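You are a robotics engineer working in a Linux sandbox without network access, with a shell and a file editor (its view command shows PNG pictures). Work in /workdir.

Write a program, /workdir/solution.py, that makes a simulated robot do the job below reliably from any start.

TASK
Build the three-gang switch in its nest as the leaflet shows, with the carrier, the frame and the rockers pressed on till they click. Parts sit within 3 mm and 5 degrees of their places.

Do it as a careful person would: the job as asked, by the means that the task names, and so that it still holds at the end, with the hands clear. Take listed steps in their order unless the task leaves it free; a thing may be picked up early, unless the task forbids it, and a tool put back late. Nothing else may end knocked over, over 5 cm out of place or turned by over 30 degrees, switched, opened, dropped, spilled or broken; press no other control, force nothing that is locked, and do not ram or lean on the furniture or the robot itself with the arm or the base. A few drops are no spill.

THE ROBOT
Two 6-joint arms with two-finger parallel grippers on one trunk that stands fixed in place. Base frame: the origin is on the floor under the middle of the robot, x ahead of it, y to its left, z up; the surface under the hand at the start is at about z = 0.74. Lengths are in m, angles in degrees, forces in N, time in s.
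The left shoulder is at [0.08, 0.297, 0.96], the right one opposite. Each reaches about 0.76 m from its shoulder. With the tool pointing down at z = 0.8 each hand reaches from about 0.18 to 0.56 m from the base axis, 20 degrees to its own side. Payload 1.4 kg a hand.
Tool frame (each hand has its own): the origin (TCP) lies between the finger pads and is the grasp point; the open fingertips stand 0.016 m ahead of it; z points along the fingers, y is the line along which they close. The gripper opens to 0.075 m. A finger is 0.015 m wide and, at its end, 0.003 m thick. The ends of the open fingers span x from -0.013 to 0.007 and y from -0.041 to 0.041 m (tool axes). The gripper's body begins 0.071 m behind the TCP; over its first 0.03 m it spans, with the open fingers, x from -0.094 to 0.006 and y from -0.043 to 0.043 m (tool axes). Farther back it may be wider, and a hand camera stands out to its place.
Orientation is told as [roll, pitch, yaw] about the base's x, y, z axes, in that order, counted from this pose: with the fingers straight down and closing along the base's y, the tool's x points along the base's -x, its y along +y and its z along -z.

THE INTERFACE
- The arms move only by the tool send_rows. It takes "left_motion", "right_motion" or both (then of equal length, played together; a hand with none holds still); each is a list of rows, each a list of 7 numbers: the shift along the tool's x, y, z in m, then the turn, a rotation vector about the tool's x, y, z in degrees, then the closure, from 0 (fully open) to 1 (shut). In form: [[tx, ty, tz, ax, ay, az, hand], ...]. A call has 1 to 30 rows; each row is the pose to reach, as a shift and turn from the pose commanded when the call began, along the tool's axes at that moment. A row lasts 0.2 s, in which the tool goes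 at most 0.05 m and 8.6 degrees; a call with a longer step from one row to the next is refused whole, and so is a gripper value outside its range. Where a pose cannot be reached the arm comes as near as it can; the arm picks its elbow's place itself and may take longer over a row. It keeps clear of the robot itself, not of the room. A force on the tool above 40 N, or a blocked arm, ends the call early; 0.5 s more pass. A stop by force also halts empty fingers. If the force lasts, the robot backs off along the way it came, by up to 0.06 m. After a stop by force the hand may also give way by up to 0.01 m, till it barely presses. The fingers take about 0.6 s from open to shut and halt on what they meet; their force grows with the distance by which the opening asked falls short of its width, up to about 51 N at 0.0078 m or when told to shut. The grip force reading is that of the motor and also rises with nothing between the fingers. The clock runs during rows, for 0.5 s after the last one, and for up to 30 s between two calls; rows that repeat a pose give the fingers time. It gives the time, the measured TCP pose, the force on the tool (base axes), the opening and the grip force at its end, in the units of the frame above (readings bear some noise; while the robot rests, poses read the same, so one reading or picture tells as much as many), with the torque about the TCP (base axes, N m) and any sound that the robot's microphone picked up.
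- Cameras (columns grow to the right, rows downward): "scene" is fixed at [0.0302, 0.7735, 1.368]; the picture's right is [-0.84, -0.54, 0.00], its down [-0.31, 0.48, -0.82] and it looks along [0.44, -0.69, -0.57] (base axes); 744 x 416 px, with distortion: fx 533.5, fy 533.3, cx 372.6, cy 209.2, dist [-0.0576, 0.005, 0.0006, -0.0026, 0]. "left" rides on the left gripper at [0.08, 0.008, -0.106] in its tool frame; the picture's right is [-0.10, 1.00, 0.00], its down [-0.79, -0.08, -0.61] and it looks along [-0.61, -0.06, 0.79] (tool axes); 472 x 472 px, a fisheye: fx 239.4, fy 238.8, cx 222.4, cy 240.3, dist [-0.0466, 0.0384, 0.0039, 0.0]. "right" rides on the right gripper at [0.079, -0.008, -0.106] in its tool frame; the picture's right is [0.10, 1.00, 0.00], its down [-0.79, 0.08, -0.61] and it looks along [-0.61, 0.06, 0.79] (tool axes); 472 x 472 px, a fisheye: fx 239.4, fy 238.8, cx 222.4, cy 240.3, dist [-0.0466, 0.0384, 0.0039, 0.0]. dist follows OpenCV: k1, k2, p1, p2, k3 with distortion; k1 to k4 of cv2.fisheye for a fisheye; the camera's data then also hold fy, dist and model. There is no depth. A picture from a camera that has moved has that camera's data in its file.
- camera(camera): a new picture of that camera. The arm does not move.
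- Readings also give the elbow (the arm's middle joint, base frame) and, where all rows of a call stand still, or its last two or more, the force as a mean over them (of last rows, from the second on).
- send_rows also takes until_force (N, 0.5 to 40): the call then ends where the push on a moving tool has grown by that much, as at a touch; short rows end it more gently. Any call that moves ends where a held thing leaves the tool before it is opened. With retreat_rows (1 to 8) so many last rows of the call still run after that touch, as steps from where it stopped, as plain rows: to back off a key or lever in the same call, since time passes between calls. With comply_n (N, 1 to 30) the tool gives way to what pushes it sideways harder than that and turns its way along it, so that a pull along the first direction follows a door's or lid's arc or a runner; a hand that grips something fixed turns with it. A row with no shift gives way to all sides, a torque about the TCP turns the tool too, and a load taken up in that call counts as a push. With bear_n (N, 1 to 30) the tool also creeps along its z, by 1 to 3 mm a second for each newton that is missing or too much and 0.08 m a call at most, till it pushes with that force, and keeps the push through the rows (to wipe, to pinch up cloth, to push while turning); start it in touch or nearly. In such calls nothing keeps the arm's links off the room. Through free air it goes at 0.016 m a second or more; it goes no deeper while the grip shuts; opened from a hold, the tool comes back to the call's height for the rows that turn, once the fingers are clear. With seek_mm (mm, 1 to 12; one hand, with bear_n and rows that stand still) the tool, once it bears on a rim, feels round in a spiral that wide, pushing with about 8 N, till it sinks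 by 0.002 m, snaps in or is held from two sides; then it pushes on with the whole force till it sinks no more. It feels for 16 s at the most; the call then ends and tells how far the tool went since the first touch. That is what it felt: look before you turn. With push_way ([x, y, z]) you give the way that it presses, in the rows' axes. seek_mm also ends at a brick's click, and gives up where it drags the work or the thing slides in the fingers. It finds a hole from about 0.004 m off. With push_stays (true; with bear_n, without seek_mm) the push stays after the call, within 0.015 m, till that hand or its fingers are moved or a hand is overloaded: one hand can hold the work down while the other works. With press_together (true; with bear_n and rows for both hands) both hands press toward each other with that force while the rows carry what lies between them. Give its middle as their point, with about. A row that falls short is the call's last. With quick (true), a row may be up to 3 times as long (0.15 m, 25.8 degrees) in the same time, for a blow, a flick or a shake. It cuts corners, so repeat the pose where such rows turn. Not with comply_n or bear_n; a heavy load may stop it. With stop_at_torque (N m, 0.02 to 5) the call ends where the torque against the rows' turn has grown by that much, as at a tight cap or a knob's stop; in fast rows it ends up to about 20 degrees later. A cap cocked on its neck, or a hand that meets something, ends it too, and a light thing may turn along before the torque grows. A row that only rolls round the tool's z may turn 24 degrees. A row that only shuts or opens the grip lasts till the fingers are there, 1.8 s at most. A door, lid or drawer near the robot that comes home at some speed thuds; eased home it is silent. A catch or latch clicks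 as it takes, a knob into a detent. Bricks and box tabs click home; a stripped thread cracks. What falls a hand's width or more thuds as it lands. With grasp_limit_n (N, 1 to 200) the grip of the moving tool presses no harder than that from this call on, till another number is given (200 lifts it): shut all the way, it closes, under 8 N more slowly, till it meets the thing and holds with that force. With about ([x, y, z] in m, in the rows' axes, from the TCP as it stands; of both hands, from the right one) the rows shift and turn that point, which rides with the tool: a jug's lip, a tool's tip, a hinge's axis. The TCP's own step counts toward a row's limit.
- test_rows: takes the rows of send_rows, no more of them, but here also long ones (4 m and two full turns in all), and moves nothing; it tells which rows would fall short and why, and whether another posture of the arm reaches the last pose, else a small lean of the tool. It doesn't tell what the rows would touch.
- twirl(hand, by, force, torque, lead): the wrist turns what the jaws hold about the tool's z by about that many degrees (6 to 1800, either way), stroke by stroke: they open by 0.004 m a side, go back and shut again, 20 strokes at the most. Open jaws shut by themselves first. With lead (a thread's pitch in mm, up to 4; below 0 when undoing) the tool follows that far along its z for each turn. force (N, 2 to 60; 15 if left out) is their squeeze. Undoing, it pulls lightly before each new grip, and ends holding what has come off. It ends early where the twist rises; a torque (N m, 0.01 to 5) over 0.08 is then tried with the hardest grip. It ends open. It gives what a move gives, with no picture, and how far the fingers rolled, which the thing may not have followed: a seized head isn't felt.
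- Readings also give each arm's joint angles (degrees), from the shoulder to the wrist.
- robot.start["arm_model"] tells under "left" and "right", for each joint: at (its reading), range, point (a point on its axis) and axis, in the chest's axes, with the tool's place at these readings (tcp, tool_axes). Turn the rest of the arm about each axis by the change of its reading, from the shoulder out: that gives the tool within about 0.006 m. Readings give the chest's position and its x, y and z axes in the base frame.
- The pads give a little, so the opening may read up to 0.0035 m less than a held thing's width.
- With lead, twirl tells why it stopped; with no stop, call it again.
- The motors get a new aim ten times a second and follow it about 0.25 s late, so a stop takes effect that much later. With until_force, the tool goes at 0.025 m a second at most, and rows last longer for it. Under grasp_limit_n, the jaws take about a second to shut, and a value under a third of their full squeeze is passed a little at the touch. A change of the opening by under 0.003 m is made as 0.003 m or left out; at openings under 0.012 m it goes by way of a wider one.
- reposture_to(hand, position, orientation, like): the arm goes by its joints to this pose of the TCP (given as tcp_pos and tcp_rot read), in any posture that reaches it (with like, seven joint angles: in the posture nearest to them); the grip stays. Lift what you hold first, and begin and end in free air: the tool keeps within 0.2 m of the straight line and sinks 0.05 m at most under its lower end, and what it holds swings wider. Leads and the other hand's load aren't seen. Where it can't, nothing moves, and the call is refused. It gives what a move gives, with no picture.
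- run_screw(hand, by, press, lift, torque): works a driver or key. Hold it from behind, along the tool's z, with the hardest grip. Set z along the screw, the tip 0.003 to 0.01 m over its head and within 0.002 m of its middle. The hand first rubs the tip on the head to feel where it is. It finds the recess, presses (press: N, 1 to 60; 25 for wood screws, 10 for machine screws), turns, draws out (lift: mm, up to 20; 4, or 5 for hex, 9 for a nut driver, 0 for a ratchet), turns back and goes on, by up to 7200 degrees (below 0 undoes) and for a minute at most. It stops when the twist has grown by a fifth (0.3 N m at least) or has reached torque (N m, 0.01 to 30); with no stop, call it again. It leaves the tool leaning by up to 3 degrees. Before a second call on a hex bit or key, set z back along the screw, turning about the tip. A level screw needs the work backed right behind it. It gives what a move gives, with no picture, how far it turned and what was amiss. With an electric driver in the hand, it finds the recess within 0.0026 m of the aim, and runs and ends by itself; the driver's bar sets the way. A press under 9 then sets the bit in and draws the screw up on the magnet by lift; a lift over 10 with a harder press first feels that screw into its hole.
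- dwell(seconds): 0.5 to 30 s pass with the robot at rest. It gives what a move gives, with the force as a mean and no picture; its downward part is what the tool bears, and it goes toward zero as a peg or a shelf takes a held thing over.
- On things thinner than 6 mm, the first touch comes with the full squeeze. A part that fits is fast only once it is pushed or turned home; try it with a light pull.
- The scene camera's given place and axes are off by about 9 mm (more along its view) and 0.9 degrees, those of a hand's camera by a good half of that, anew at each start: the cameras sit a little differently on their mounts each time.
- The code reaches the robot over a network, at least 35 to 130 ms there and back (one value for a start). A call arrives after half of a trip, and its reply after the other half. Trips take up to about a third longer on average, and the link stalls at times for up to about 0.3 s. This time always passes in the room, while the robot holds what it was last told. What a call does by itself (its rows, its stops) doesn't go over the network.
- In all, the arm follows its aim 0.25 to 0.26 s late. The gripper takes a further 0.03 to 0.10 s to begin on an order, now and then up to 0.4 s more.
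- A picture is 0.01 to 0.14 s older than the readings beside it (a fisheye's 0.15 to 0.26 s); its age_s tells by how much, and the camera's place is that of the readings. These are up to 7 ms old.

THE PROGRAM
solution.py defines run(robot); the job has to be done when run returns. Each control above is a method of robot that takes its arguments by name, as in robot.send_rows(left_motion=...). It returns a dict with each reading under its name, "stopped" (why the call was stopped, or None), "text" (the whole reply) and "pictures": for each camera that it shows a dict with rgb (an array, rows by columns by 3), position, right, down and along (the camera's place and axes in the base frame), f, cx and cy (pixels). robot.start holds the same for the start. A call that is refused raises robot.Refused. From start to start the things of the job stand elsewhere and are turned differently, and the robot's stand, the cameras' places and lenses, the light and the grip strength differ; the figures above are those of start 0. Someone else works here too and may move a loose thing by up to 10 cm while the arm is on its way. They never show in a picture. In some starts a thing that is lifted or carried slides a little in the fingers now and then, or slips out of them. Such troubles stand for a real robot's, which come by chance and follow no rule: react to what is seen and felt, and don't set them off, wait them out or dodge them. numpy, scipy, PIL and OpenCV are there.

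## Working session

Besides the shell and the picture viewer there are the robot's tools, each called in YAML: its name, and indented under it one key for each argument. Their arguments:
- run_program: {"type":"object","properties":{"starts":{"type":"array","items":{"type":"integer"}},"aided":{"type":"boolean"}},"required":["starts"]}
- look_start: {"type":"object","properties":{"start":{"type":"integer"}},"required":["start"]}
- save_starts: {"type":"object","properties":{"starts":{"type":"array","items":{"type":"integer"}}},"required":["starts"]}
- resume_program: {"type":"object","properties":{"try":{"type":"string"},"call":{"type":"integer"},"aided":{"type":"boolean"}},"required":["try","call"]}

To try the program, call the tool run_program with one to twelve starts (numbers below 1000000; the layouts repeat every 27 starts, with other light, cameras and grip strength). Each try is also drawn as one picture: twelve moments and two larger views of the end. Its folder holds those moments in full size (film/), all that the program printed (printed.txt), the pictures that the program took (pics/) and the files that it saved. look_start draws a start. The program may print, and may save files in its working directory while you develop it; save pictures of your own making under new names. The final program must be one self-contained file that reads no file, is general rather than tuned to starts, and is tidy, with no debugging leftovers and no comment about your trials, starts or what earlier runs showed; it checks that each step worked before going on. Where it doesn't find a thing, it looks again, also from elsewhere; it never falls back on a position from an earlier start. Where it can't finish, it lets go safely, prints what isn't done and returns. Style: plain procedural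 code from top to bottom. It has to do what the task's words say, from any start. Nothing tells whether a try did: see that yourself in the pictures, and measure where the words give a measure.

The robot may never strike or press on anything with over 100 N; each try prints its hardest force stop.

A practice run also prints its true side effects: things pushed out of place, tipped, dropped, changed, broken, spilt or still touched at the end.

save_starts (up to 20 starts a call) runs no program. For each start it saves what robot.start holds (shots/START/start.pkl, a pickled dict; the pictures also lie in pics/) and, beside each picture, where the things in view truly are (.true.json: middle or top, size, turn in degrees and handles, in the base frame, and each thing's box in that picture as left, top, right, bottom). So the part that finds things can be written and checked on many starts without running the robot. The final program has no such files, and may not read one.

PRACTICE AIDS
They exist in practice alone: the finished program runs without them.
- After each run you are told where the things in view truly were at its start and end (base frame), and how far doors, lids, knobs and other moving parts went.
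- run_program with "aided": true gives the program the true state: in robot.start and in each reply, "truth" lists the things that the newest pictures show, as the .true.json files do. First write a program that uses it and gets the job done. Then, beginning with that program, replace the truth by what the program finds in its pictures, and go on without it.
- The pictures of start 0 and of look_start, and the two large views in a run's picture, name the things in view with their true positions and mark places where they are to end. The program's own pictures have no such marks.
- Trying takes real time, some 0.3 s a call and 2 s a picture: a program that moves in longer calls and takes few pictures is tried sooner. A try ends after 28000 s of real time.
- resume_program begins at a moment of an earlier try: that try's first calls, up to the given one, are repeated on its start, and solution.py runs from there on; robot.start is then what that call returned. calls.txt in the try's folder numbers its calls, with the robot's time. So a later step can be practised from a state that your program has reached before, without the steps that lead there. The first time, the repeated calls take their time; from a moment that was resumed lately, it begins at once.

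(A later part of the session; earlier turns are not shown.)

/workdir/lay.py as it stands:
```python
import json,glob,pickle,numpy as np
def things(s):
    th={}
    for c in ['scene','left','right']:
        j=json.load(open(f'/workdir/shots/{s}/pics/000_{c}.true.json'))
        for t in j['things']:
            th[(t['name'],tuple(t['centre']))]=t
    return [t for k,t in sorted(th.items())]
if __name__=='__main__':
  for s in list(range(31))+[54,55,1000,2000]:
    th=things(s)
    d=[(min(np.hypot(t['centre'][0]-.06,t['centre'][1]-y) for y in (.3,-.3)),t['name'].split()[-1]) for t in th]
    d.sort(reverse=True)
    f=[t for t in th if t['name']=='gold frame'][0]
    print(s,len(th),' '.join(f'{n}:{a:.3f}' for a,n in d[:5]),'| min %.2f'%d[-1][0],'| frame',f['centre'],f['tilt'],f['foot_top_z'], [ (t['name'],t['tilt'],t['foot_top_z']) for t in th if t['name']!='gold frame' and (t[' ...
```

```bash
cd /workdir; cat lib4.py
```

```text
from lib3 import *

# ---------------------------------------------------------------- pushing with soft joints

STIFFNESS = np.array([80, 80, 80, 10, 10, 10.0])
NONE, DOWNWARD = np.zeros(3), np.array([0, 0, -1.0])


def pushing(hand, T, force, at, shake):
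    """The motor pose with which the tool, truly at T, presses with this force at that point."""
    q = inverse(hand, motor_pose(hand, T))[0]
    back = inv(forward(hand, q))
    torques = [(apply(forward(hand, q + step) @ back, at) - at) @ force / 1e-5 for step in np.eye(6) * 1e-5]
    return forward(hand, q - S.droop[hand] + torques / STIFFNESS + STICKING * shake)


def stroke(hand, stages, shake=0.6):
    """Go through stages, each the rows that it takes, a tool pose, a force and the point where that acts."""
    rows = []
    for (_, A, force_a, at_a), (count, B, force_b, at_b) in zip(stages, stages[1:]):
        for share in np.arange(1, count + 1) / count:
            rows.append(pushing(hand, blend(A, B, share), force_a + share * (force_b - force_a), at_a + share * (at_b - at_a),
                                shake * (-1) ** len(rows)))
    return play(hand, rows)


def rise(hand, height):
    """Straight up from where the tool is."""
    T = where(hand)
    return play(hand, [motor_pose(hand, drawn_in(hand, shift(z=z) @ T)) for z in height * np.array([0, 0.1, 0.25, 0.45, 0.7, 1])])


def use(hand):
    """Get the other arm out of the way."""
    if S.working not in (hand, None):
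        park(S.working, OPEN)
    S.working = hand


# ---------------------------------------------------------------- taking and laying down

def hand_for(at):
    return "left" if at[1] + 0.08 * SIDE.get(S.working, 0) > 0 else "right"


def look_at(hand, at, distance, aside=0, least_tilt=0):
    """A picture of a place from nearby, as steep as the arm's reach allows and, if it can, from aside."""
    use(hand)
    out = at - arm_base(hand)
    for share, tilt in itertools.product((1, 0.5, 0), range(least_tilt, 60, 4)):
        T = lifted(viewpoint(hand, at, np.degrees(np.arctan2(out[1], out[0])) + share * aside, tilt, distance, 12), SAFE - 0.012)
        if reachable(hand, T):
            break
    travel(hand, T, OPEN)
    return look(hand)


def note_neighbours(pic, part, moved):
    """Place the things around a part anew from the picture in which it seemed to have moved by so much."""
    for other in without(S.loose + S.fixtures, part):
        if norm((other.pose - part.pose)[:2, 3]) < 0.06 + norm(size_of(other.kind) + size_of(part.kind)) / 2:
            T, score = max((refit(pic, other.kind, shift(*share * moved[:2]) @ other.pose, off=0.012) for share in (0, 1)),
                           key=lambda found: found[1])
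            if score > 0.62 and (other.kind != part.kind or norm((T - part.pose)[:2, 3]) > 0.012):
                other.pose = T


def still_there(hand, part):
    """Look at a loose part from nearby, twice if it may have toppled, and note how it lies now."""
    at, distance = centre_of(part.kind, part.pose), 0.155 + norm(size_of(part.kind)) / 2
    pics = [look_at(hand, at, distance)]
    found = recognise(pics, part.kind, at, 0.02, True)
    if found.score < 0.62 or not part.upright:
        pics.append(look_at(hand, at, distance - 0.02, 50 * SIDE[hand] * np.sign(at[1] * SIDE[hand] - 0.3), 25))
        found = recognise(pics, part.kind, at, 0.02, False, rest_of(part))
    note("close", part.kind, "%.2f" % found.score, r1(at[:2], 3), "up %.1f" % found.pose[2, 2], r1(centre_of(part.kind, found.pose) - at, 3), part=(part.kind, found.pose))
    if found.score < 0.52:
        return False
    part.pose, part.upright = found.pose, found.upright
    note_neighbours(pics[0], part, centre_of(part.kind, part.pose) - at)
    return True


def between_pads(held, grip):
    """The pose nearest to held that the pads allow: the grip's, but slid and turned in their plane."""
    slid = held @ grip
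    x, _, z = apply(slid, TIP)
    return shift(x, 0, z) @ turn("y", np.degrees(np.arctan2(slid[0, 2], slid[2, 2]))) @ shift(*-TIP) @ inv(grip)


def fit_held(pic, kind, held, spread, reaches=(2, 1.5, 1, 1, 0.7, 0.7)):
    """Fit the part in the hand; spread counts about and along level axes at the fingertips."""
    down = pic["pose"][2, :3] @ S.mount[pic["hand"]][:3, :3].T * -1
    frame = shift(*TIP) @ turn("y", np.degrees(np.arctan2(down[0], down[2])))
    views = [(pic, S.mount[pic["hand"]], MODELS[kind], covered_in(pic))]
    held, edges = fit_edges(views, frame, spread, reaches, inv(frame) @ held)
    return (edges + shape_score(pic, kind, pic["pose"] @ inv(S.mount[pic["hand"]]) @ held)) / 2, held


def best_fit(fits):
    return max(fits, key=lambda fit: fit[0])


def roomy_gap(tool, gaps, things):
    """The first of the openings that leaves the hand room at this pose, else the one that leaves most."""
    gaps = np.minimum(gaps, OPEN)
    tools = np.tile(tool, (len(gaps), 1, 1))
    return gaps[np.argmax(np.minimum(np.minimum(clearance(tools, gaps, things), headroom(tools, gaps)), 2.5 * MM))]


def note_grip(hand, kind, expected, reach):
    """Fit the part between the shut fingers while it still stands on its support."""
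    pic, along = look(hand), where(hand)[:3, :3].T @ np.cross(where(hand)[:3, 1], DOWNWARD)
    score, held = best_fit(fit_held(pic, kind, shift(*along * slide * MM) @ expected, (0.25, 0.3, 0.25, 1.5, 0.5, 0.5))
                           for slide in range(-reach, reach + 1, 3))
    note("shut %.2f" % score, tw(held @ inv(expected)), part=(kind, where(hand) @ held))
    S.held = SimpleNamespace(kind=kind, pose=held, width=width(hand), corners=corners(HULLS[kind]).reshape(-1, 3),
                             taken_from=where(hand) @ held)
    S.held.edges = cross_edges(pic, held)


def hover(hand, part, tool, gap):
    """Bring the hand over a loose part, with the tool's pose given in the part's frame, and find the part from there."""
    use(hand)
    for _ in range(2):
        if not travel(hand, shift(z=0.026) @ part.pose @ tool, gap, ease=True):
            return False
        pic, before = look(hand), part.pose
        T, score = refit(pic, part.kind, before, height_doubt=0.5)
        if score < 0.65:
            T, score = max((T, score), refit(pic, part.kind, before, off=0.022), key=lambda found: found[1])
        note("pre %.2f" % score, tw(inv(part.pose) @ T), part=(part.kind, T))
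        if score < 0.5:
            return False
        part.pose, part.upright = T, False
        if norm((T - before)[:3, 3]) < 0.012:
            break
    return True


def drag(plan):
    """Hook the shut fingertips into a part and pull it nearer."""
    hand, part, slide = plan.hand, plan.part, plan.place @ inv(plan.part.pose)
    level = part.pose[2, 3]
    if not hover(hand, part, plan.tool, 0.008):
        return
    tool = part.pose @ plan.tool
    at, above_it = apply(tool, LOWER_TIP), shift(z=0.012) @ tool
    if settle(hand, above_it, (2 * MM, 2 * MM, 4 * MM), 0, 0, np.zeros(3)):
        stroke(hand, [(0, above_it, NONE, at), (6, tool, DOWNWARD, at), (20, shift(*plan.pull) @ tool, DOWNWARD, at + plan.pull)])
        note("dragged", r1((where(hand) - tool)[:3, 3] / MM), force_of(hand))
        part.pose = slide @ part.pose
    part.pose[2, 3] = level
    rise(hand, 0.04)


def take(plan):
    """Grip a loose part and lift it. Returns whether it is in the hand."""
    hand, part, kind = plan.hand, plan.part, plan.part.kind
    grip, wide = grips_of(kind).poses[plan.grip], grips_of(kind).widths[plan.grip]
    least = opening(wide, plan.skew)
    gap = roomy_gap(skewed(part, plan.skew) @ grip, least + np.arange(12, -1, -3) * MM, obstacles(part))
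    if plan.way == "off":
        use(hand)
        travel(hand, shift(z=0.026) @ skewed(part, plan.skew) @ grip, gap, ease=True)
    elif not hover(hand, part, inv(part.pose) @ skewed(part, plan.skew) @ grip, gap):
        return False
    goal, tight = skewed(part, plan.skew) @ grip, np.clip((gap - wide) / 6, 0.7 * MM, 2.5 * MM)
    lead, narrow = np.zeros(3), gap if plan.way == "off" else max(least - 4 * MM, min(gap, wide + 7 * MM))
    if (reachable(hand, goal, 3.5 * MM) and settle(hand, shift(z=0.018) @ goal, (tight, tight, 4 * MM), gap, gap, lead)
            and settle(hand, goal, 1.4 * MM, gap, narrow, lead)):
        before = where(hand)
        play(hand, [S.command[hand]] * 3, 0)
        jump = (where(hand) - before)[:3, 3]
        note("off", r1((before - goal)[:3, 3] / MM), "jump", r1(jump / MM), "w %.1f" % ((width(hand) - wide) / MM))
        if width(hand) > 2 * MM if plan.way == "off" else -3.8 * MM < width(hand) - wide < (0.03 if plan.skew else 1.5 * MM):
            now = shift(*jump[:2] / 2, max(jump[2], 0) / 2) @ skewed(part, plan.skew)
            note_grip(hand, kind, between_pads(inv(where(hand)) @ now, grip), 12 if plan.skew else 3)
            S.loose = without(S.loose, part)
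            rise(hand, 0.035)
            return holding(hand)
        play(hand, [S.command[hand]], gap)
    rise(hand, 0.04)
    return False


def holding(hand):
    """Whether the part is still between the fingers."""
    if S.held and width(hand) < S.held.width - 2.5 * MM:
        note("DROPPED", S.held.kind, r1(where(hand)[:3, 3], 3))
        S.held = None
    return S.held is not None


def cross_edges(pic, held):
    """The share of the held part's edges that run from finger to finger and show where they should."""
    model = MODELS[S.held.kind]
    model = picked(model, np.abs(model.ways @ held[1, :3]) > 0.9)
    _, _, _, weights, worth = match_edges(pic, inv(S.mount[pic["hand"]]) @ held, model, 0.8, covered_in(pic))
    return weights.sum() / (worth.sum() + 1e-9)


def follow_large(pic):
    """A large part shows its whole pose in every picture."""
    kind, sight = S.held.kind, centre_of(S.held.kind, S.held.pose) - S.mount[pic["hand"]][:3, 3]
    guesses = [shift(*sight * share) @ shift(*TIP) @ turn("y", pitch) @ shift(*-TIP) @ S.held.pose
               for share, pitch in itertools.product((-0.025, 0, 0.025), (-8, -4, 0, 4, 8))]
    score, held = best_fit(fit_held(pic, kind, T, (2, 2, 2, 3, 3, 3), (4, 3, 2, 1.5, 1, 1, 0.7, 0.7)) for T in guesses)
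    note("held %.2f" % score, tw(inv(S.held.pose) @ held))
    S.held.pose = held


def follow(pic):
    """Follow the held part if it has slid or turned between the pads."""
    if S.held.kind in LARGE:
        return follow_large(pic)
    kind, now = S.held.kind, cross_edges(pic, S.held.pose)
    moved = [shift(*TIP) @ shift(z=slide * MM) @ turn("y", pitch) @ shift(*-TIP) @ S.held.pose
             for slide, pitch in itertools.product((-3, 0, 3, 6), (-8, 0, 8))]
    _, held = best_fit(fit_held(pic, kind, T, (0.2, 4, 0.2, 0.7, 0.4, 1.5)) for T in moved)
    slid = now < 0.5 * S.held.edges and cross_edges(pic, held) > now + 0.25
    note("held %.2f %.2f %.2f" % (S.held.edges, now, cross_edges(pic, held)), tw(inv(shift(*TIP)) @ held @ inv(S.held.pose) @ shift(*TIP)), "SLID" * bool(slid))
    if slid:
        S.held.pose, S.held.edges = held, cross_edges(pic, held)


def let_go(hand, tool):
    """Open the fingers, as far as there is room with the tool at this pose, and rise."""
    play(hand, [reading(hand)] * 2)
    play(hand, [S.command[hand]] * 3, roomy_gap(tool, S.held.width + np.array([20, 16, 13, 11, 9, 7.5, 6]) * MM, obstacles()))
    S.held = None
    rise(hand, 0.035)


def lay_down(hand, T):
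    """Put the held part on the table at T."""
    travel(hand, shift(z=0.012) @ T @ inv(S.held.pose), ease=True)
    if not holding(hand):
        return
    follow(look(hand))
    kind, tool, at = S.held.kind, T @ inv(S.held.pose), centre_of(S.held.kind, T)
    stroke(hand, [(0, shift(z=0.012) @ tool, NONE, at), (8, tool, NONE, at), (6, shift(z=-2 * MM) @ tool, DOWNWARD, at)])
    miss = where(hand) @ S.held.pose - T
    note("laid", tw(inv(T) @ where(hand) @ S.held.pose))
    let_go(hand, tool)
    S.loose.insert(0, SimpleNamespace(kind=kind, pose=shift(*miss[:2, 3]) @ T, upright=False))


# ---------------------------------------------------------------- putting parts on their seats

def placed(model, T):
    return SimpleNamespace(**dict(vars(model), points=model.points + T[:3, 3], boxes=model.boxes + T[:3, 3]))


def nest_model():
    return joined([EMPTY_NEST] + [placed(MODELS[kind], seat_of(kind, number)) for kind, number in S.built])


def nest_seen(pic, kind=None, T=None):
    """The nest's pose as this picture shows it, perhaps with a part at T in the way."""
    covered = covered_in(pic).astype(np.uint8)
    for box in corners(HULLS[kind] + [[-1.5 * MM], [1.5 * MM]]) if kind else ():
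        fill(covered, pic, inv(pic["pose"]) @ T, box)
    nest, score = fit_nest(pic, inv(pic["pose"]) @ S.nest, nest_model(), 12, covered > 0)
    note("nest %.2f" % score, nest=pic["pose"] @ nest)
    return pic["pose"] @ nest if score > 0.4 else S.nest


def seat_seen(pic, seat):
    """The seat's true pose as this picture shows it."""
    return nest_seen(pic, S.held.kind, where(pic["hand"]) @ S.held.pose) @ seat


def miss_of(hand, seat):
    """The held part's pose in the frame of its seat."""
    miss = inv(seat) @ where(hand) @ S.held.pose
    note("miss", tw(miss), part=(S.held.kind, seat @ miss))
    return miss


def feel_in(hand, seat, landed):
    """Bear on the rim with the held part, circle and rock it till its chamfers take it in, and sink it."""
    fit, grip = FITS[S.held.kind], inv(S.held.pose)
    length, depth, height = np.array(fit["lead"]) * MM
    rim = seat @ shift(z=(fit["depth"] - 1) * MM + height)
    # A peg leads with its low edge, a cap trails it.
    rock_x, rock_y = np.minimum(np.degrees(0.8 * MM / np.array([depth, length])), 3) * (-1 if "press" in fit else 1)
    push = 3 if S.held.kind in LARGE else 2.2

    def stage(rows, z, down, x=0.0, y=0.0):
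        T = rim @ turn("y", rock_y * x) @ turn("x", -rock_x * y) @ shift(z=z * MM - height)
        return rows, T @ grip, seat[:3, :3] @ [push * x, push * y, -down], rim[:3, 3]

    stages = [stage(0, 0, 4)] if landed else [stage(0, 5, 0), stage(4, 0, 0), stage(3, 0, 4)]
    if not landed:
        move(hand, stages[0][1])
    for k in range(18):
        share = min(1, (k + 1) / 4, (18 - k) / 8)
        stages.append(stage(1, 0, 4, share * np.cos(k * np.pi / 3), share * np.sin(k * np.pi / 3)))
    return stroke(hand, stages + [stage(4, 1 - fit["depth"], 4)])


def raise_along_sight(hand, height):
    """Take the held part to be higher than was thought, at a place that looks the same to the camera."""
    sight = (centre_of(S.held.kind, S.held.pose) - S.mount[hand][:3, 3]) * [1, 0, 1]
    S.held.pose = shift(*sight * height / min(where(hand)[2, :3] @ sight, -0.5 * norm(sight))) @ S.held.pose
    note("anchored %.1f" % (height / MM))


def work_in(hand, seat, lead):
    """Land the held part on its rim and work it in, mending the aim by sight. Returns whether it is in.

    lead is how far beside the seat the landing is aimed; it is improved in place.
    """
    kind, anchored, last = S.held.kind, False, None
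    depth, pic = FITS[kind]["depth"] * MM, look(hand)
    follow(pic)
    aim = seat_seen(pic, seat) @ shift(*lead)
    for step in range(4):
        smooth = feel_in(hand, aim, step > 0)
        if not holding(hand):
            break
        pic = look(hand)
        seen = seat_seen(pic, seat)
        miss = miss_of(hand, seen)
        off, sunk = norm(miss[:2, 3]), depth - miss[2, 3]
        if kind in LARGE:
            follow_large(pic)
            now = miss_of(hand, seen)
            is_in = norm(now[:2, 3]) + 0.05 * abs(now[1, 0]) < (1.3 + 0.15 * step) * MM and now[2, 3] < depth
        else:
            is_in = off < 3.5 * MM and sunk > (0.36 if step and not anchored else 0.5) * depth
        if is_in:
            return True
        if not smooth or sunk < -5 * MM or off > 8 * MM:
            break
        if step and off > 2.5 * MM and norm((miss - last)[:2, 3]) < 0.4 * off:
            lead -= 0.7 * miss[:2, 3]
            break
        if step and not anchored and off < 1.5 * MM and abs(sunk - 0.6 * MM) > 0.8 * MM and kind not in LARGE:
            raise_along_sight(hand, np.clip(sunk - 0.6 * MM, -3 * MM, 3 * MM))
            anchored = True
        aim, last = aim @ shift(*-miss[:2, 3]) @ turn("z", -yaw_of(miss) * (kind in LARGE)), miss
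    return False


def put_on(hand, seat):
    """Work the held part onto its seat, given in the nest's frame. Returns whether it is on."""
    lead = np.zeros(2)
    for _ in range(4):
        tool = S.nest @ seat @ inv(S.held.pose)
        if not reachable(hand, tool, 0):
            break
        there = travel(hand, shift(z=FITS[S.held.kind]["depth"] * MM + 0.013) @ tool, ease=True)
        if there and holding(hand) and work_in(hand, seat, lead):
            return True
        rise(hand, 0.015)
        if not holding(hand):
            break
    return False


def bear_down(hand, T, at, most):
    """Press down at a point, ever harder, till something clicks."""
    clicks, stage = S.clicks, (0, T, 4 * DOWNWARD, at)
    for push in range(8, most + 1, 4):
        last, stage = stage, (4, T, push * DOWNWARD, at)
        done = stroke(hand, [last, stage], 0.4)
        note("press", push, force_of(hand), tw(inv(T) @ where(hand)), sound())
        if not done:
            return
        if S.clicks > clicks:
            break
    stroke(hand, [stage, (6, T, NONE, at)], 0)


def press_home(kind, number, force):
    """Press a part that lies on its seat with the fingertips."""
    top = seat_of(kind, number) @ shift(z=size_of(kind)[2] + 2 * MM)
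    options = [(float(strain(hand, S.nest @ T)) + tilt / 15, hand, T) for hand, flip, tilt in itertools.product(HANDS, FLIPS, range(6, 48, 3))
               for T in [top @ flip @ aimed((0, 0, 0), 0, tilt) @ shift(*-LOWER_TIP)]]
    _, hand, T = min(options, key=lambda option: option[0])
    use(hand)
    travel(hand, shift(z=0.015) @ S.nest @ T, FITS[kind].get("press", 2) * MM, ease=True)
    nest = nest_seen(look(hand), kind, S.nest @ seat_of(kind, number))
    T, at = nest @ T, (nest @ top)[:3, 3]
    move(hand, shift(z=0.005) @ T)
    stroke(hand, [(0, shift(z=0.005) @ T, NONE, at), (4, T, NONE, at), (3, T, 4 * DOWNWARD, at)])
    bear_down(hand, T, at, force)
    rise(hand, 0.035)


@functools.cache
def skin_of(kind):
    """Points on the part's faces, away from their edges."""
    points = []
    for (low, high), axis, side in itertools.product(MODELS[kind].boxes, range(3), (-1, 1)):
        middle, half = (low + high) / 2, (high - low) / 2
        steps = [np.linspace(-1, 1, 1 + int(size / (1.5 * MM))) * max(size - 1.5 * MM, 0) for size in half]
        steps[axis] = [side * (half[axis] + 0.1 * MM)]
        points += list(middle + np.array(list(itertools.product(*steps))))
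    return np.array(points)[::1 + len(points) // 1500]


def among_assembly(kind, T):
    """The part's model with all that may hide it when it is at T in the nest's frame."""
    boxes = [apply(inv(T) @ P, corners(boxes)) for P, boxes in assembly(np.eye(4))]
    boxes = [np.stack([points.min(1), points.max(1)], 1) for points in boxes]
    return SimpleNamespace(**dict(vars(MODELS[kind]), boxes=np.vstack([MODELS[kind].boxes] + boxes)))


def registered(pic, kind=None, T=None):
    """The picture with its pose taken from the nest's edges, perhaps with a part at T in the way."""
    return dict(pic, pose=S.nest @ inv(nest_seen(pic, kind, T)) @ pic["pose"])


def nest_views(hand, kind=None, T=None):
    """Close pictures of the whole nest from two sides."""
    use(hand)
    pics = []
    for heading in (0, -80):
        for tilt in range(20, 50, 3):
            goal = lifted(viewpoint(hand, S.nest[:3, 3], heading * SIDE[hand], tilt, 0.18, 11), SAFE - 0.012)
            if reachable(hand, goal):
                break
        travel(hand, goal, OPEN)
        pics.append(registered(look(hand), kind, T))
    return pics


def height_in(pics, kind, seat):
    """How high the part stands over its seat in these pictures; endless if it is not there."""
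    fits = []
    for T in (shift(z=height * MM) @ seat for height in range(-1, 12, 2)):
        views = [(pic, pic["pose"], among_assembly(kind, T), covered_in(pic)) for pic in pics]
        fits.append(fit_edges(views, S.nest @ T, (0.7, 0.7, 0.7, 0.3, 0.3, 1), (1.5, 1, 1, 0.7, 0.7))[::-1])
    edges, T = best_fit(fits)
    boxes = among_assembly(kind, inv(S.nest) @ T).boxes
    red, blue, _ = chroma(np.vstack([colours_at(pic, T, skin_of(kind), boxes) for pic in pics]))
    warm = np.sum(red - blue > 0.35) / (len(red) + 1)
    note("after", r1([fit[0] for fit in fits], 2), "warm %.2f" % warm, tw(inv(S.nest @ seat) @ T))
    return (inv(S.nest @ seat) @ T)[2, 3] if edges > 0.52 and (warm > 0.35 or kind in ("carrier", "toggle", "rocker")) else np.inf


def height_over_seat(kind, number):
    """Look at the seat from three sides to tell how high the part stands over it. Also returns the nest's views."""
    seat = seat_of(kind, number)
    near = registered(look(S.working), kind, S.nest @ seat)
    views = nest_views(S.working, kind, S.nest @ seat)
    return height_in([near] + views, kind, seat), views


# ---------------------------------------------------------------- parts astray on the nest

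def depths(eye, ways, T, boxes):
    """How far along each ray the nearest of the boxes at the pose T lies; endless if none does."""
    eye, ways = apply(inv(T), eye), (ways @ T[:3, :3] + 1e-10)[:, None]
    a, b = (boxes[:, 0] - eye) / ways, (boxes[:, 1] - eye) / ways
    enters, leaves = np.minimum(a, b).max(2), np.maximum(a, b).min(2)
    return np.where(enters < leaves, enters, np.inf).min(1)


def changes(pic, before):
    """A cut-out of the nest with its rays, the assembly's depth along them, and what differs from an earlier picture."""
    patch = patch_around(pic, S.nest[:3, 3], 0.125, 280)
    u, v = np.meshgrid(*[(np.arange(patch.count) - (patch.count - 1) / 2) / patch.focal] * 2)
    eye, ways = patch.view[:3, 3], np.dstack([u, v, np.ones_like(u)]).reshape(-1, 3) @ patch.view[:3, :3].T
    far = np.min([depths(eye, ways, T, boxes) for T, boxes in assembly(S.nest)] + [(TABLE - eye[2]) / np.minimum(ways[:, 2], -0.1)], 0)
    pixels = project(before, apply(inv(before["pose"]), eye + ways * far[:, None])).reshape(*u.shape, 2)
    old, new = (np.dstack(chroma(rgb)) for rgb in (cv2.remap(balanced(before), np.float32(pixels), None, cv2.INTER_LINEAR), patch.rgb))
    # Shadows darken a little, so darkening has to be strong to count.
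    more = np.maximum((new - cv2.dilate(old, np.ones((3, 3)))) / [0.1, 0.1, 0.22], (cv2.erode(old, np.ones((3, 3))) - new) / [0.1, 0.1, 0.5])
    patch.valid &= in_view(before, pixels) & ~lookup(covered_in(before), pixels)
    patch.changed = cv2.medianBlur(np.float32(above(more.max(2), 1, 0.3) * patch.valid), 3)
    patch.eye, patch.ways, patch.far = eye, ways, far
    return patch


def most_changed(patches, radius):
    """The point over the nest around which most has changed in all cut-outs."""
    points = apply(S.nest, np.mgrid[-90:91:3, -60:61:3, -21:46:3].reshape(3, -1).T * MM)
    amount = np.ones(len(points))
    for patch in patches:
        sight = apply(inv(patch.view), points)
        pixels = sight[:, :2] / sight[:, 2:] * patch.focal + (patch.count - 1) / 2
        amount *= 0.1 + lookup(cv2.GaussianBlur(patch.changed, (0, 0), radius / 2 / 0.0009), pixels)
    return points[amount.argmax()]


def agreement(kind, T, samples):
    """How well the part at T, as far as the assembly does not hide it, covers just what has changed."""
    both, either = 0, 0.1 * sum(len(changed) for *_, changed in samples) / 4
    for eye, ways, far, changed in samples:
        shows = depths(eye, ways, T, MODELS[kind].boxes) < far
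        both, either = both + 2 * changed[shows].sum(), either + changed.sum() + shows.sum()
    return both / either


def astray(kind):
    """The part that has come to lie on the nest since that was last seen in order, or None."""
    pics, radius = nest_views(S.in_order[0]["hand"]), norm(size_of(kind)) / 2
    patches = [changes(pic, before) for pic, before in zip(pics, S.in_order)]
    at, samples, dice = most_changed(patches, radius), [], np.random.default_rng(0)
    for patch in patches:
        aside = norm(np.cross(patch.ways, at - patch.eye), axis=1) / norm(patch.ways, axis=1)
        near = np.nonzero(patch.valid.ravel() & (aside < 1.2 * radius + 0.005))[0]
        near = dice.permutation(near)[:1200]
        samples.append((patch.eye, patch.ways[near], patch.far[near], patch.changed.ravel()[near]))
    if sum(changed.mean() for *_, changed in samples) < 0.08:
        return None
    tries = [shift(*at) @ turn("z", yaw) @ pose(rest[:3, :3]) @ shift(*-middle_of(kind))
             for rest in rests_of(kind) for yaw in yaw_of(S.nest) + np.arange(0, 180 if abs(rest[2, 2]) > 0.99 else 360, 22.5)]
    tries = [(agreement(kind, T, samples), T) for T in tries]
    for keep, count, reach in ((40, 20, 0.004), (20, 50, 0.0025), (8, 120, 0.0012), (4, 150, 0.0006)):
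        tries = sorted(tries, key=lambda found: -found[0])[:keep]
        for k, _ in itertools.product(range(len(tries)), range(count)):
            centre = shift(*centre_of(kind, tries[k][1]))
            T = centre @ twist(dice.normal(size=6) * reach / np.repeat([radius, 1.5], 3)) @ inv(centre) @ tries[k][1]
            tries[k] = best_fit([tries[k], (agreement(kind, T, samples), T)])
    fits = []
    for _, T in tries:
        level = shift(*centre_of(kind, T))
        views = [(pic, pic["pose"], among_assembly(kind, inv(S.nest) @ T), covered_in(pic)) for pic in pics]
        T, edges = fit_edges(views, level, (4, 4, 4, 1, 1, 1), (2, 1.5, 1, 1, 0.7), inv(level) @ T)
        fits.append((agreement(kind, T, samples) + 0.3 * edges, T))
    score, T = best_fit(fits)
    note("FOUND", kind, r1([fit[0] for fit in fits], 2), r1(apply(inv(S.nest), centre_of(kind, T)) / MM), "up %.2f" % T[2, 2], part=(kind, T))
    return SimpleNamespace(kind=kind, pose=T) if score > 0.55 else None
```

```bash
cd /workdir; cat dv.py full_dev.py drop_dev.py ev.sh lg.sh ed.py t33.py; ./ev.sh 041 | head -150
```

```text
"""development harness: call counting, picture log, notes, checkpoints"""
import builtins,pickle,sys,copy,numpy as np
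import lib0
from lib0 import S,untwist
TRUTH=[None];LOG=[];CHECK={};N=[0];QUIET=[False];NOTES=[]
def r1(v,k=1): return np.round(np.asarray(v,float),k).tolist()
def tw(T):
    v=untwist(T);return '[%.1f %.1f %.1f|%.1f %.1f %.1f]'%(*(v[3:]*1000),*np.degrees(v[:3]))
def note(*a,**k):
    s=' '.join(str(x) for x in a)
    if LOG: LOG[-1].update(k);LOG[-1].setdefault('notes',[]).append(s)
    if s:
        NOTES.append('%d/%d %s'%(N[0],len(LOG)-1,s))
        if not QUIET[0]: print(' ',len(LOG)-1,s)
def sound(): return ' '.join(l for l in S.reply['text'].split('\n') if 'sound' in l.lower() or 'hear' in l.lower() or 'click' in l.lower())+(' STOP '+str(S.reply['stopped']) if S.reply['stopped'] else '')
def force_of(h): return r1(S.reply[h+'_ft_force'],0)
def show_plan(p):
    import lib3 as L
    if not np.isfinite(p.cost): return 'NONE'
    if p.way=='drag': return '%.1f %s DRAG tilt %.0f pull %s -> %s %.0f'%(p.cost,p.hand[0],L.tilt_of(p.tool),r1(p.pull[:2],3),r1(p.place[:2,3],3),L.yaw_of(p.place))
    G=L.grips_of(p.part.kind).poses[p.grip]
    return '%.1f %s sk%d way %.0f tilt %.0f tip %s %s'%(p.cost,p.hand[0],p.skew,L.yaw_of(G@L.pose(L.DOWN)),L.tilt_of(G),r1(L.apply(G,L.TIP)*1000),'' if p.way=='seat' else '-> %s %.0f up %.1f'%(r1(p.place[:2,3],2),L.yaw_of(p.place),p.place[2,2]))
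for f in(note,tw,r1,sound,force_of,show_plan): setattr(builtins,f.__name__,f)
class Counted:
    def __init__(s,robot): s.r=robot;s.start=robot.start;s.Refused=robot.Refused
    def __getattr__(s,name):
        def call(**k):
            out=getattr(s.r,name)(**k);N[0]+=1
            if name=='camera': TRUTH[0]=out.get('truth')
            if name=='send_rows':
                x=[l for l in out['text'].split('\n') if any(w in l.lower() for w in('sound','hear','click','short','reach','stopped','left the','slip'))]
                if x: note('REPLY',' '.join(x)[:260])
                if out['stopped']:
                    h=[a for a in k if a.endswith('_motion')][0][:-7];T=lib0.reading(h,out)
                    note('AT',r1(T[:3,3],3),'force',out[h+'_ft_force'],'spare %.1f'%(lib0.inverse(h,T)[1]*1000),'rows',len(k[h+'_motion']),sys._getframe(2).f_code.co_name)
            return out
        return call
_prepare=lib0.prepare
def logged(pic,hand,gap):
    p=_prepare(pic,hand,gap);f=sys._getframe(2)
    LOG.append(dict({a:b for a,b in p.items() if a not in('dx','dy')},truth=TRUTH[0],tag=f.f_code.co_name,built=list(S.built),call=N[0]));return p
def state():
    d={k:v for k,v in vars(S).items() if k not in('robot','survey','places','room')}
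    d['in_order']=[{a:b for a,b in p.items() if a not in('dx','dy','balanced','covered')} for p in d.get('in_order',[])]
    d['reply']={k:v for k,v in S.reply.items() if k!='pictures'};return copy.deepcopy(d)
def checkpoint(name):
    CHECK[name]=(N[0],state());NOTES.append('== %s call %d t %.0f'%(name,N[0],S.reply['time_s']))
    if not QUIET[0]: print(NOTES[-1])
builtins.checkpoint=checkpoint
RESTS=[]
def begin(robot):
    lib0.prepare=logged;return Counted(robot)
def resume(robot,d,name=None):
    D=pickle.load(open(f'/workdir/runs/{d}/log.pkl','rb'));S.robot=begin(robot)
    if name is None:
        vars(S).update(dict(loose=[],built=[],fixtures=[],failed=[],droop=dict(left=np.zeros(6),right=np.zeros(6)),held=None,working=None,clicks=0,upset=set(),rests=dict(left=30,right=30)),**D['state']);S.reply=D.get('reply') or D['start'];N[0]=70
    else: N[0],st=D['check'][name];vars(S).update({'detours':0,'searches':0,**st})
    if 'room' in D: S.places,S.room=D['room']
def dump():
    pickle.dump(dict(log=LOG,rests=RESTS,state=state(),check=CHECK,room=(getattr(S,'places',None),getattr(S,'room',None))),open('log.pkl','wb'));open('notes.txt','w').write('\n'.join(NOTES)+'\n')
def load(d):
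    import glob
    D=pickle.load(open(glob.glob(f'/workdir/runs/{d}*/log.pkl')[0],'rb'));vars(S).update(dict(loose=[],built=[],fixtures=[],failed=[],droop=dict(left=np.zeros(6),right=np.zeros(6)),held=None,working=None,clicks=0,upset=set(),rests=dict(left=30,right=30)),**D['state']);load.D=D;S.detours=0
    if 'room' in D: S.places,S.room=D['room']
    return D['log']
def prep(l): return dict(_prepare(l,l['hand'],l['gap']))
def bgr(p): return np.ascontiguousarray(p['rgb'][...,::-1])
import sys;sys.path.insert(0,'/workdir')
import dv,lib5
def run(robot):
  try:
    dv.QUIET[0]=True
    lib5.run(dv.begin(robot))
  finally: dv.dump()
import sys;sys.path.insert(0,'/workdir')
import dv,lib5
from lib4 import *
def run(robot):
  try:
    dv.QUIET[0]=True
    rng=np.random.default_rng(int(robot.start['pictures']['left']['rgb'].sum()))
    todo={(k,int(rng.integers(COUNTS[k]))) for k in FITS};real=lib5.put_on
    def put_on(hand,seat):
        kind=S.held.kind;key=(kind,sum(b[0]==kind for b in S.built))
        if key not in todo: return real(hand,seat)
        todo.remove(key)
        top=max(apply(inv(S.nest)@T,corners(b))[...,2].max() for T,b in assembly(S.nest))
        for _ in range(50):
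            wide=rng.choice([.006,.03]);T=S.nest@shift(*rng.normal(size=2)*wide*[1,.6],top+.006-seat[2,3])@seat@turn('z',rng.normal()*wide*600)@turn('y',rng.normal()*8)
            if reachable(hand,T@inv(S.held.pose)): break
        travel(hand,T@inv(S.held.pose));play(hand,[S.command[hand]]*3,min(OPEN,S.held.width+.02));note('LOST',kind);S.held=None
        return False
    lib5.put_on=put_on
    lib5.run(dv.begin(robot))
  finally: dv.dump()
#!/bin/bash
# ev.sh run : only the noteworthy lines
for d in runs/$1*; do echo "#### $d"; python - $d <<'P'
import sys,re
L=[l.rstrip() for l in open(sys.argv[1]+'/notes.txt') if ' offer ' not in l]
seg=[];segs=[]
for l in L:
    seg.append(l)
    if l.startswith('== done') or l.startswith('== ready'): segs.append(seg);seg=[]
segs.append(seg)
for s in segs:
    if not s: continue
    if s[-1].startswith('== ready'):
        w=[l for l in s if re.search(r'mount 0\.[0-6]|nest 0\.[0-5]|STOP|stopped|reach',l)]
        if w: print('ready:',' | '.join(x[:70] for x in w))
        continue
    o=[];feel=0;last=None
    for l in s:
        w=l.split()
        if len(w)<2 or w[0]=='==': continue
        k=w[1]
        if k=='miss':
            if w[0]!=last: feel+=1
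            last=w[0];continue
        if feel and k not in('held','nest','anchored'): o.append('f%d'%feel);feel=0
        if k=='close': o.append('c%s'%w[3][1:]+('' if 'up 1.0' in l else '^'+w[7]))
        elif k=='PLAN': o.append('[%s]'%(w[4]+w[5]+(' '+w[6] if w[6]!='sk0' else '')+(' t'+w[w.index('tilt')+1])+('>' if '->' in l else '') if w[4]!='NONE' else 'NONE'))
        elif k=='pre': o.append('p'+w[2][1:])
        elif k=='off': o.append('w'+w[-1])
        elif k=='shut': o.append('s'+w[2][1:])
        elif k=='press' and 'snap' in l: o.append('snap'+w[2])
        elif k=='press' and w[2] in('28','32','48') : o.append('P'+w[2])
        elif k=='RESULT': o.append('=%s'%w[4])
        elif k=='SURVEY': o.append('SURVEY'+''.join(w[2:]))
        elif k=='REPLY' and 'snap' not in l: o.append('!'+' '.join(w[2:])[:38]+'@'+w[0])
        elif k in('laid','dragged','DROPPED','LOST'): o.append(k+'@'+w[0])
        elif k=='FOUND': o.append('FOUND%.2f@'%max(eval(l[l.index('['):l.index(']')+1]))+w[0])
        elif 'SLID' in l: o.append('SLID@'+w[0])
        elif k=='nest' and float(w[2])<.4: o.append('n'+w[2][1:])
    t=' '.join(o)
    if len(sys.argv)>2 or t.count('[')!=1 or re.search(r'f[3-9]|f1\d|!|SLID|DROP|P\d|n\.|[cps]\.[0-5]',t) or t.count('=')!=1: print(s[-1].split()[2] if s[-1].startswith('== done') else 'FAILED',s[0].split()[0],t)
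P
done
#!/bin/bash
# lg.sh run from-pattern [n]
grep -v " offer \| nest 0\.[5-9]" runs/$1*/notes.txt | sed -n "/$2/,\$p" | cut -c1-${4:-165} | head -${3:-70}
import re
def sub(f,a,b):
    s=open(f).read();assert s.count(a)==1,(f,s.count(a),a);open(f,'w').write(s.replace(a,b))
def fn(f,name,new):
    """replace a whole top-level function (new may hold several, or be empty)"""
    s=open(f).read();m=re.search(r'(^@[^\n]*\n)?^def %s\(.*?(?=^\S|\Z)'%name,s,re.S|re.M);assert m,(f,name)
    tail=m.group(0)[len(m.group(0).rstrip('\n')):]
    open(f,'w').write(s[:m.start()]+(new.strip('\n')+tail if new else '')+s[m.end():])
from dv import *
from lib4 import *
from lay import things
from dims import NAME
import time
K={v:k for k,v in NAME.items()}
ORDER=[(k,n) for k in FITS for n in (0,2,1)[:COUNTS[k]]]
def setup(s,kind):
    th=things(s);S.failed=[];S.fixtures=[];S.loose=[]
    S.built=[b for b in ORDER[:ORDER.index((kind,0))]];done={b[0] for b in S.built}
    for t in th:
        T=shift(*t['centre'][:2],t['foot_top_z'][0])@turn('z',t['yaw'])
        if t['name']=='frame rest': S.fixtures.append(SimpleNamespace(kind='rest',pose=T@turn('z',90)))
        elif 'holder' in t['name'] or 'rack' in t['name']: S.fixtures.append(SimpleNamespace(kind='holder',pose=T@turn('z',90*(t['size'][0]<t['size'][1]))))
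        elif 'housing' in t['name']: S.nest=shift(*t['centre'][:2],NEST_TOP)@turn('z',-90)
        elif t['name'] in K and K[t['name']] not in done: S.loose.append(SimpleNamespace(kind=K[t['name']],pose=T,upright=True,tilt=t['tilt']))
def rel(p):
    h=min(HANDS,key=lambda h:norm((p.pose[:3,3]-arm_base(h))[:2]));o=(p.pose[:3,3]-arm_base(h))[:2]
    return '%s d%.3f rel %3.0f'%(r1(p.pose[:2,3],2),norm(o),(yaw_of(p.pose)-np.degrees(np.arctan2(o[1],o[0]))+90)%180-90)
if __name__=='__main__':
  load('036_start83');kind=sys.argv[1];lim=float(sys.argv[3])
  for s in eval(sys.argv[2]):
    S.nest=shift(.518,.03,NEST_TOP)@turn('z',-90);setup(s,kind)
    for p,number in zip(sorted([p for p in S.loose if p.kind==kind],key=lambda part: -min(norm(part.pose[:3, 3] - arm_base(hand)) for hand in HANDS)),(0,2,1)):
        plan=direct_plan(p,number) if len(sys.argv)>4 else plan_for(p,number)
        if plan.cost>lim or plan.way!='seat' or plan.skew: print(s,number,'T'*bool(p.tilt),rel(p),show_plan(plan),flush=True)
        S.built.append((kind,number));S.loose=without(S.loose,p)
#### runs/041_start135
FAILED 88/38 c.71 [6.3l t42] p.84 w-1.0 s.72 LOST@100/40 =inf FOUND0.95@109/45 [23.3l t111>] w-0.9 s.64 laid@123/47 FOUND0.52@130/49 c.82^-0.0 [19.5l sk24 t54>] p.79 w-29.1 c.82^0.0 [21.2l sk24 t54>] p.76 w-29.1 c.81^0.0 [22.7l sk36 t54>] p.75 w-72.0 c.78^-0.0 [24.2l sk36 t54>] p.79 w-55.3 c.79^0.0 [NONE] c.82^0.0 [NONE] c.82^0.0 [NONE] c.82^0.0 [NONE] c.82^0.0 [NONE] c.82^0.0 [NONE] c.82^0.0 [NONE] c.82^0.0 [NONE] c.82^0.0 [NONE]
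#### runs/041_start136
bar0 88/38 c.65 [3.8l t24] p.90 w-1.0 s.72 LOST@99/40 =inf FOUND1.04@108/45 [27.3l t99>] w0.6 s.69 laid@121/47 c.86^0.0 [19.4l sk-36 t-36>] p.84 w-52.6 c.85^0.0 c.74^-0.0 [19.9l sk-24 t54>] p.79 w-29.1 c.85^-0.0 [19.2l t54>] p.81 w-1.0 s.66 laid@184/62 c.79 c.73 [4.7r t33] p.80 w-1.2 s.71 f1 !stopped in row 6 (right hand): the hel@214/70 =0.4
FAILED 280/90 c.89 [2.6l t21] p.83 w-1.1 s.69 LOST@291/92 =inf FOUND0.85@300/97 [20.0r t102>] w-1.5 s.67 laid@313/99 FOUND0.71@321/101 [10.3r t54>] w-12.0 FOUND0.73@335/103 [10.2l t54>] w-12.0 FOUND0.75@346/105 [12.3r t54>] w-12.0 FOUND0.72@360/107 [14.6r sk12 t54>] w-12.0 FOUND0.71@374/109
#### runs/041_start142
FAILED 89/38 c.79 [8.2r t48] p.91 w-1.1 s.79 LOST@104/40 =inf FOUND1.00@114/45 [12.6r sk-12 t48>] w-0.1 s.41 laid@127/47 FOUND0.57@135/49 [NONE] FOUND0.61@139/51 [17.2r t-24>] w-72.0 FOUND0.59@154/53 [22.4r t138>] w-72.0 FOUND0.57@169/55 [17.6r t-6>] w-72.0 FOUND0.59@182/57
#### runs/041_start143
FAILED 88/38 c.80 [2.7l t18] p.91 w-1.1 s.77 LOST@98/40 =inf FOUND0.97@107/45 [18.5l t3>] w0.5 s.57 laid@119/47 c.76^-0.0 c.74^-0.0 [18.4r sk-36 t-36>] p.83 w-72.0 c.78^-0.0 c.73^-0.0 [19.9r sk-36 t-36>] p.82 w-72.0 c.76^-0.0 c.72^-0.0 [22.3r sk-24 t-36>] p.84 w-72.0 c.78^-0.0 c.72^-0.0 [23.8r sk-12 t-36>] p.83 w-28.3 c.80^-0.0 c.73^-0.0 [25.3r sk-24 t-36>] p.86 w-29.5 c.81^-0.0 [NONE] c.79^-0.0 [NONE] c.80^-0.0 [NONE] c.79^-0.0 [NONE] c.79^-0.0 [NONE] c.78^-0.0 [NONE] c.80^-0.0 [NONE] c.78^-0.0 [NONE]
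```

```bash
cd /workdir; grep -h PLAN runs/041_start135/notes.txt runs/041_start142/notes.txt | head -12 | cut -c1-150; time python t33.py bar "range(27)" 4.5
```

```text
88/38 PLAN bar 0 6.3 l sk0 way 0 tilt 42 tip [5.3, 0.0, 13.5] 
109/45 PLAN bar 0 23.3 l sk0 way -90 tilt 111 tip [0.0, 0.0, 12.0] -> [0.41, 0.18] -60 up 0.0
134/51 PLAN bar 0 19.5 l sk24 way 90 tilt 54 tip [-0.0, -4.3, 7.5] -> [0.42, 0.18] -60 up 1.0
147/54 PLAN bar 0 21.2 l sk24 way 90 tilt 54 tip [-0.0, -4.3, 7.5] -> [0.42, 0.18] -60 up 1.0
159/57 PLAN bar 0 22.7 l sk36 way 90 tilt 54 tip [-0.0, -4.3, 7.5] -> [0.42, 0.18] -60 up 1.0
172/60 PLAN bar 0 24.2 l sk36 way 90 tilt 54 tip [-0.0, -4.3, 7.5] -> [0.42, 0.18] -60 up 1.0
188/63 PLAN bar 0 NONE
192/65 PLAN bar 0 NONE
196/67 PLAN bar 0 NONE
200/69 PLAN bar 0 NONE
204/71 PLAN bar 0 NONE
208/73 PLAN bar 0 NONE
0 0  [0.65, 0.08] d0.634 rel  36 6.5 l sk0 way 0 tilt 42 tip [5.3, 0.0, 13.5] 
3 0  [0.64, 0.18] d0.590 rel  67 6.8 l sk-12 way 0 tilt 39 tip [5.3, 0.0, 13.5] 
5 0  [0.63, 0.14] d0.588 rel -58 5.7 l sk12 way 0 tilt 33 tip [2.7, 0.0, 13.5] 
7 0  [0.54, -0.18] d0.497 rel  -1 5.1 r sk0 way 0 tilt 36 tip [5.3, 0.0, 13.5] 
10 0  [0.53, 0.1] d0.510 rel -83 6.6 l sk0 way 0 tilt 27 tip [5.3, 0.0, 16.5] 
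11 0  [0.73, 0.36] d0.670 rel -58 10.1 l sk24 way 180 tilt 54 tip [-5.3, 0.0, 13.5] -> [0.3, -0.04] 45 up 1.0
15 0  [0.66, 0.13] d0.619 rel -80 9.9 l sk24 way 0 tilt 54 tip [5.3, 0.0, 13.5] -> [0.38, 0.1] 15 up 1.0
19 0  [0.66, 0.07] d0.641 rel -57 8.3 l sk12 way 0 tilt 54 tip [5.3, 0.0, 13.5] -> [0.44, 0.24] -60 up 1.0
25 0  [0.31, 0.28] d0.247 rel  15 5.4 l sk0 way 180 tilt -9 tip [0.0, 0.0, 10.5] 
26 0  [0.7, 0.22] d0.640 rel -41 6.9 l sk0 way 0 tilt 51 tip [2.7, 0.0, 10.5] -> [0.32, 0.08] -90 up 1.0
real	1m4.904s
user	1m42.874s
sys	0m4.084s
```

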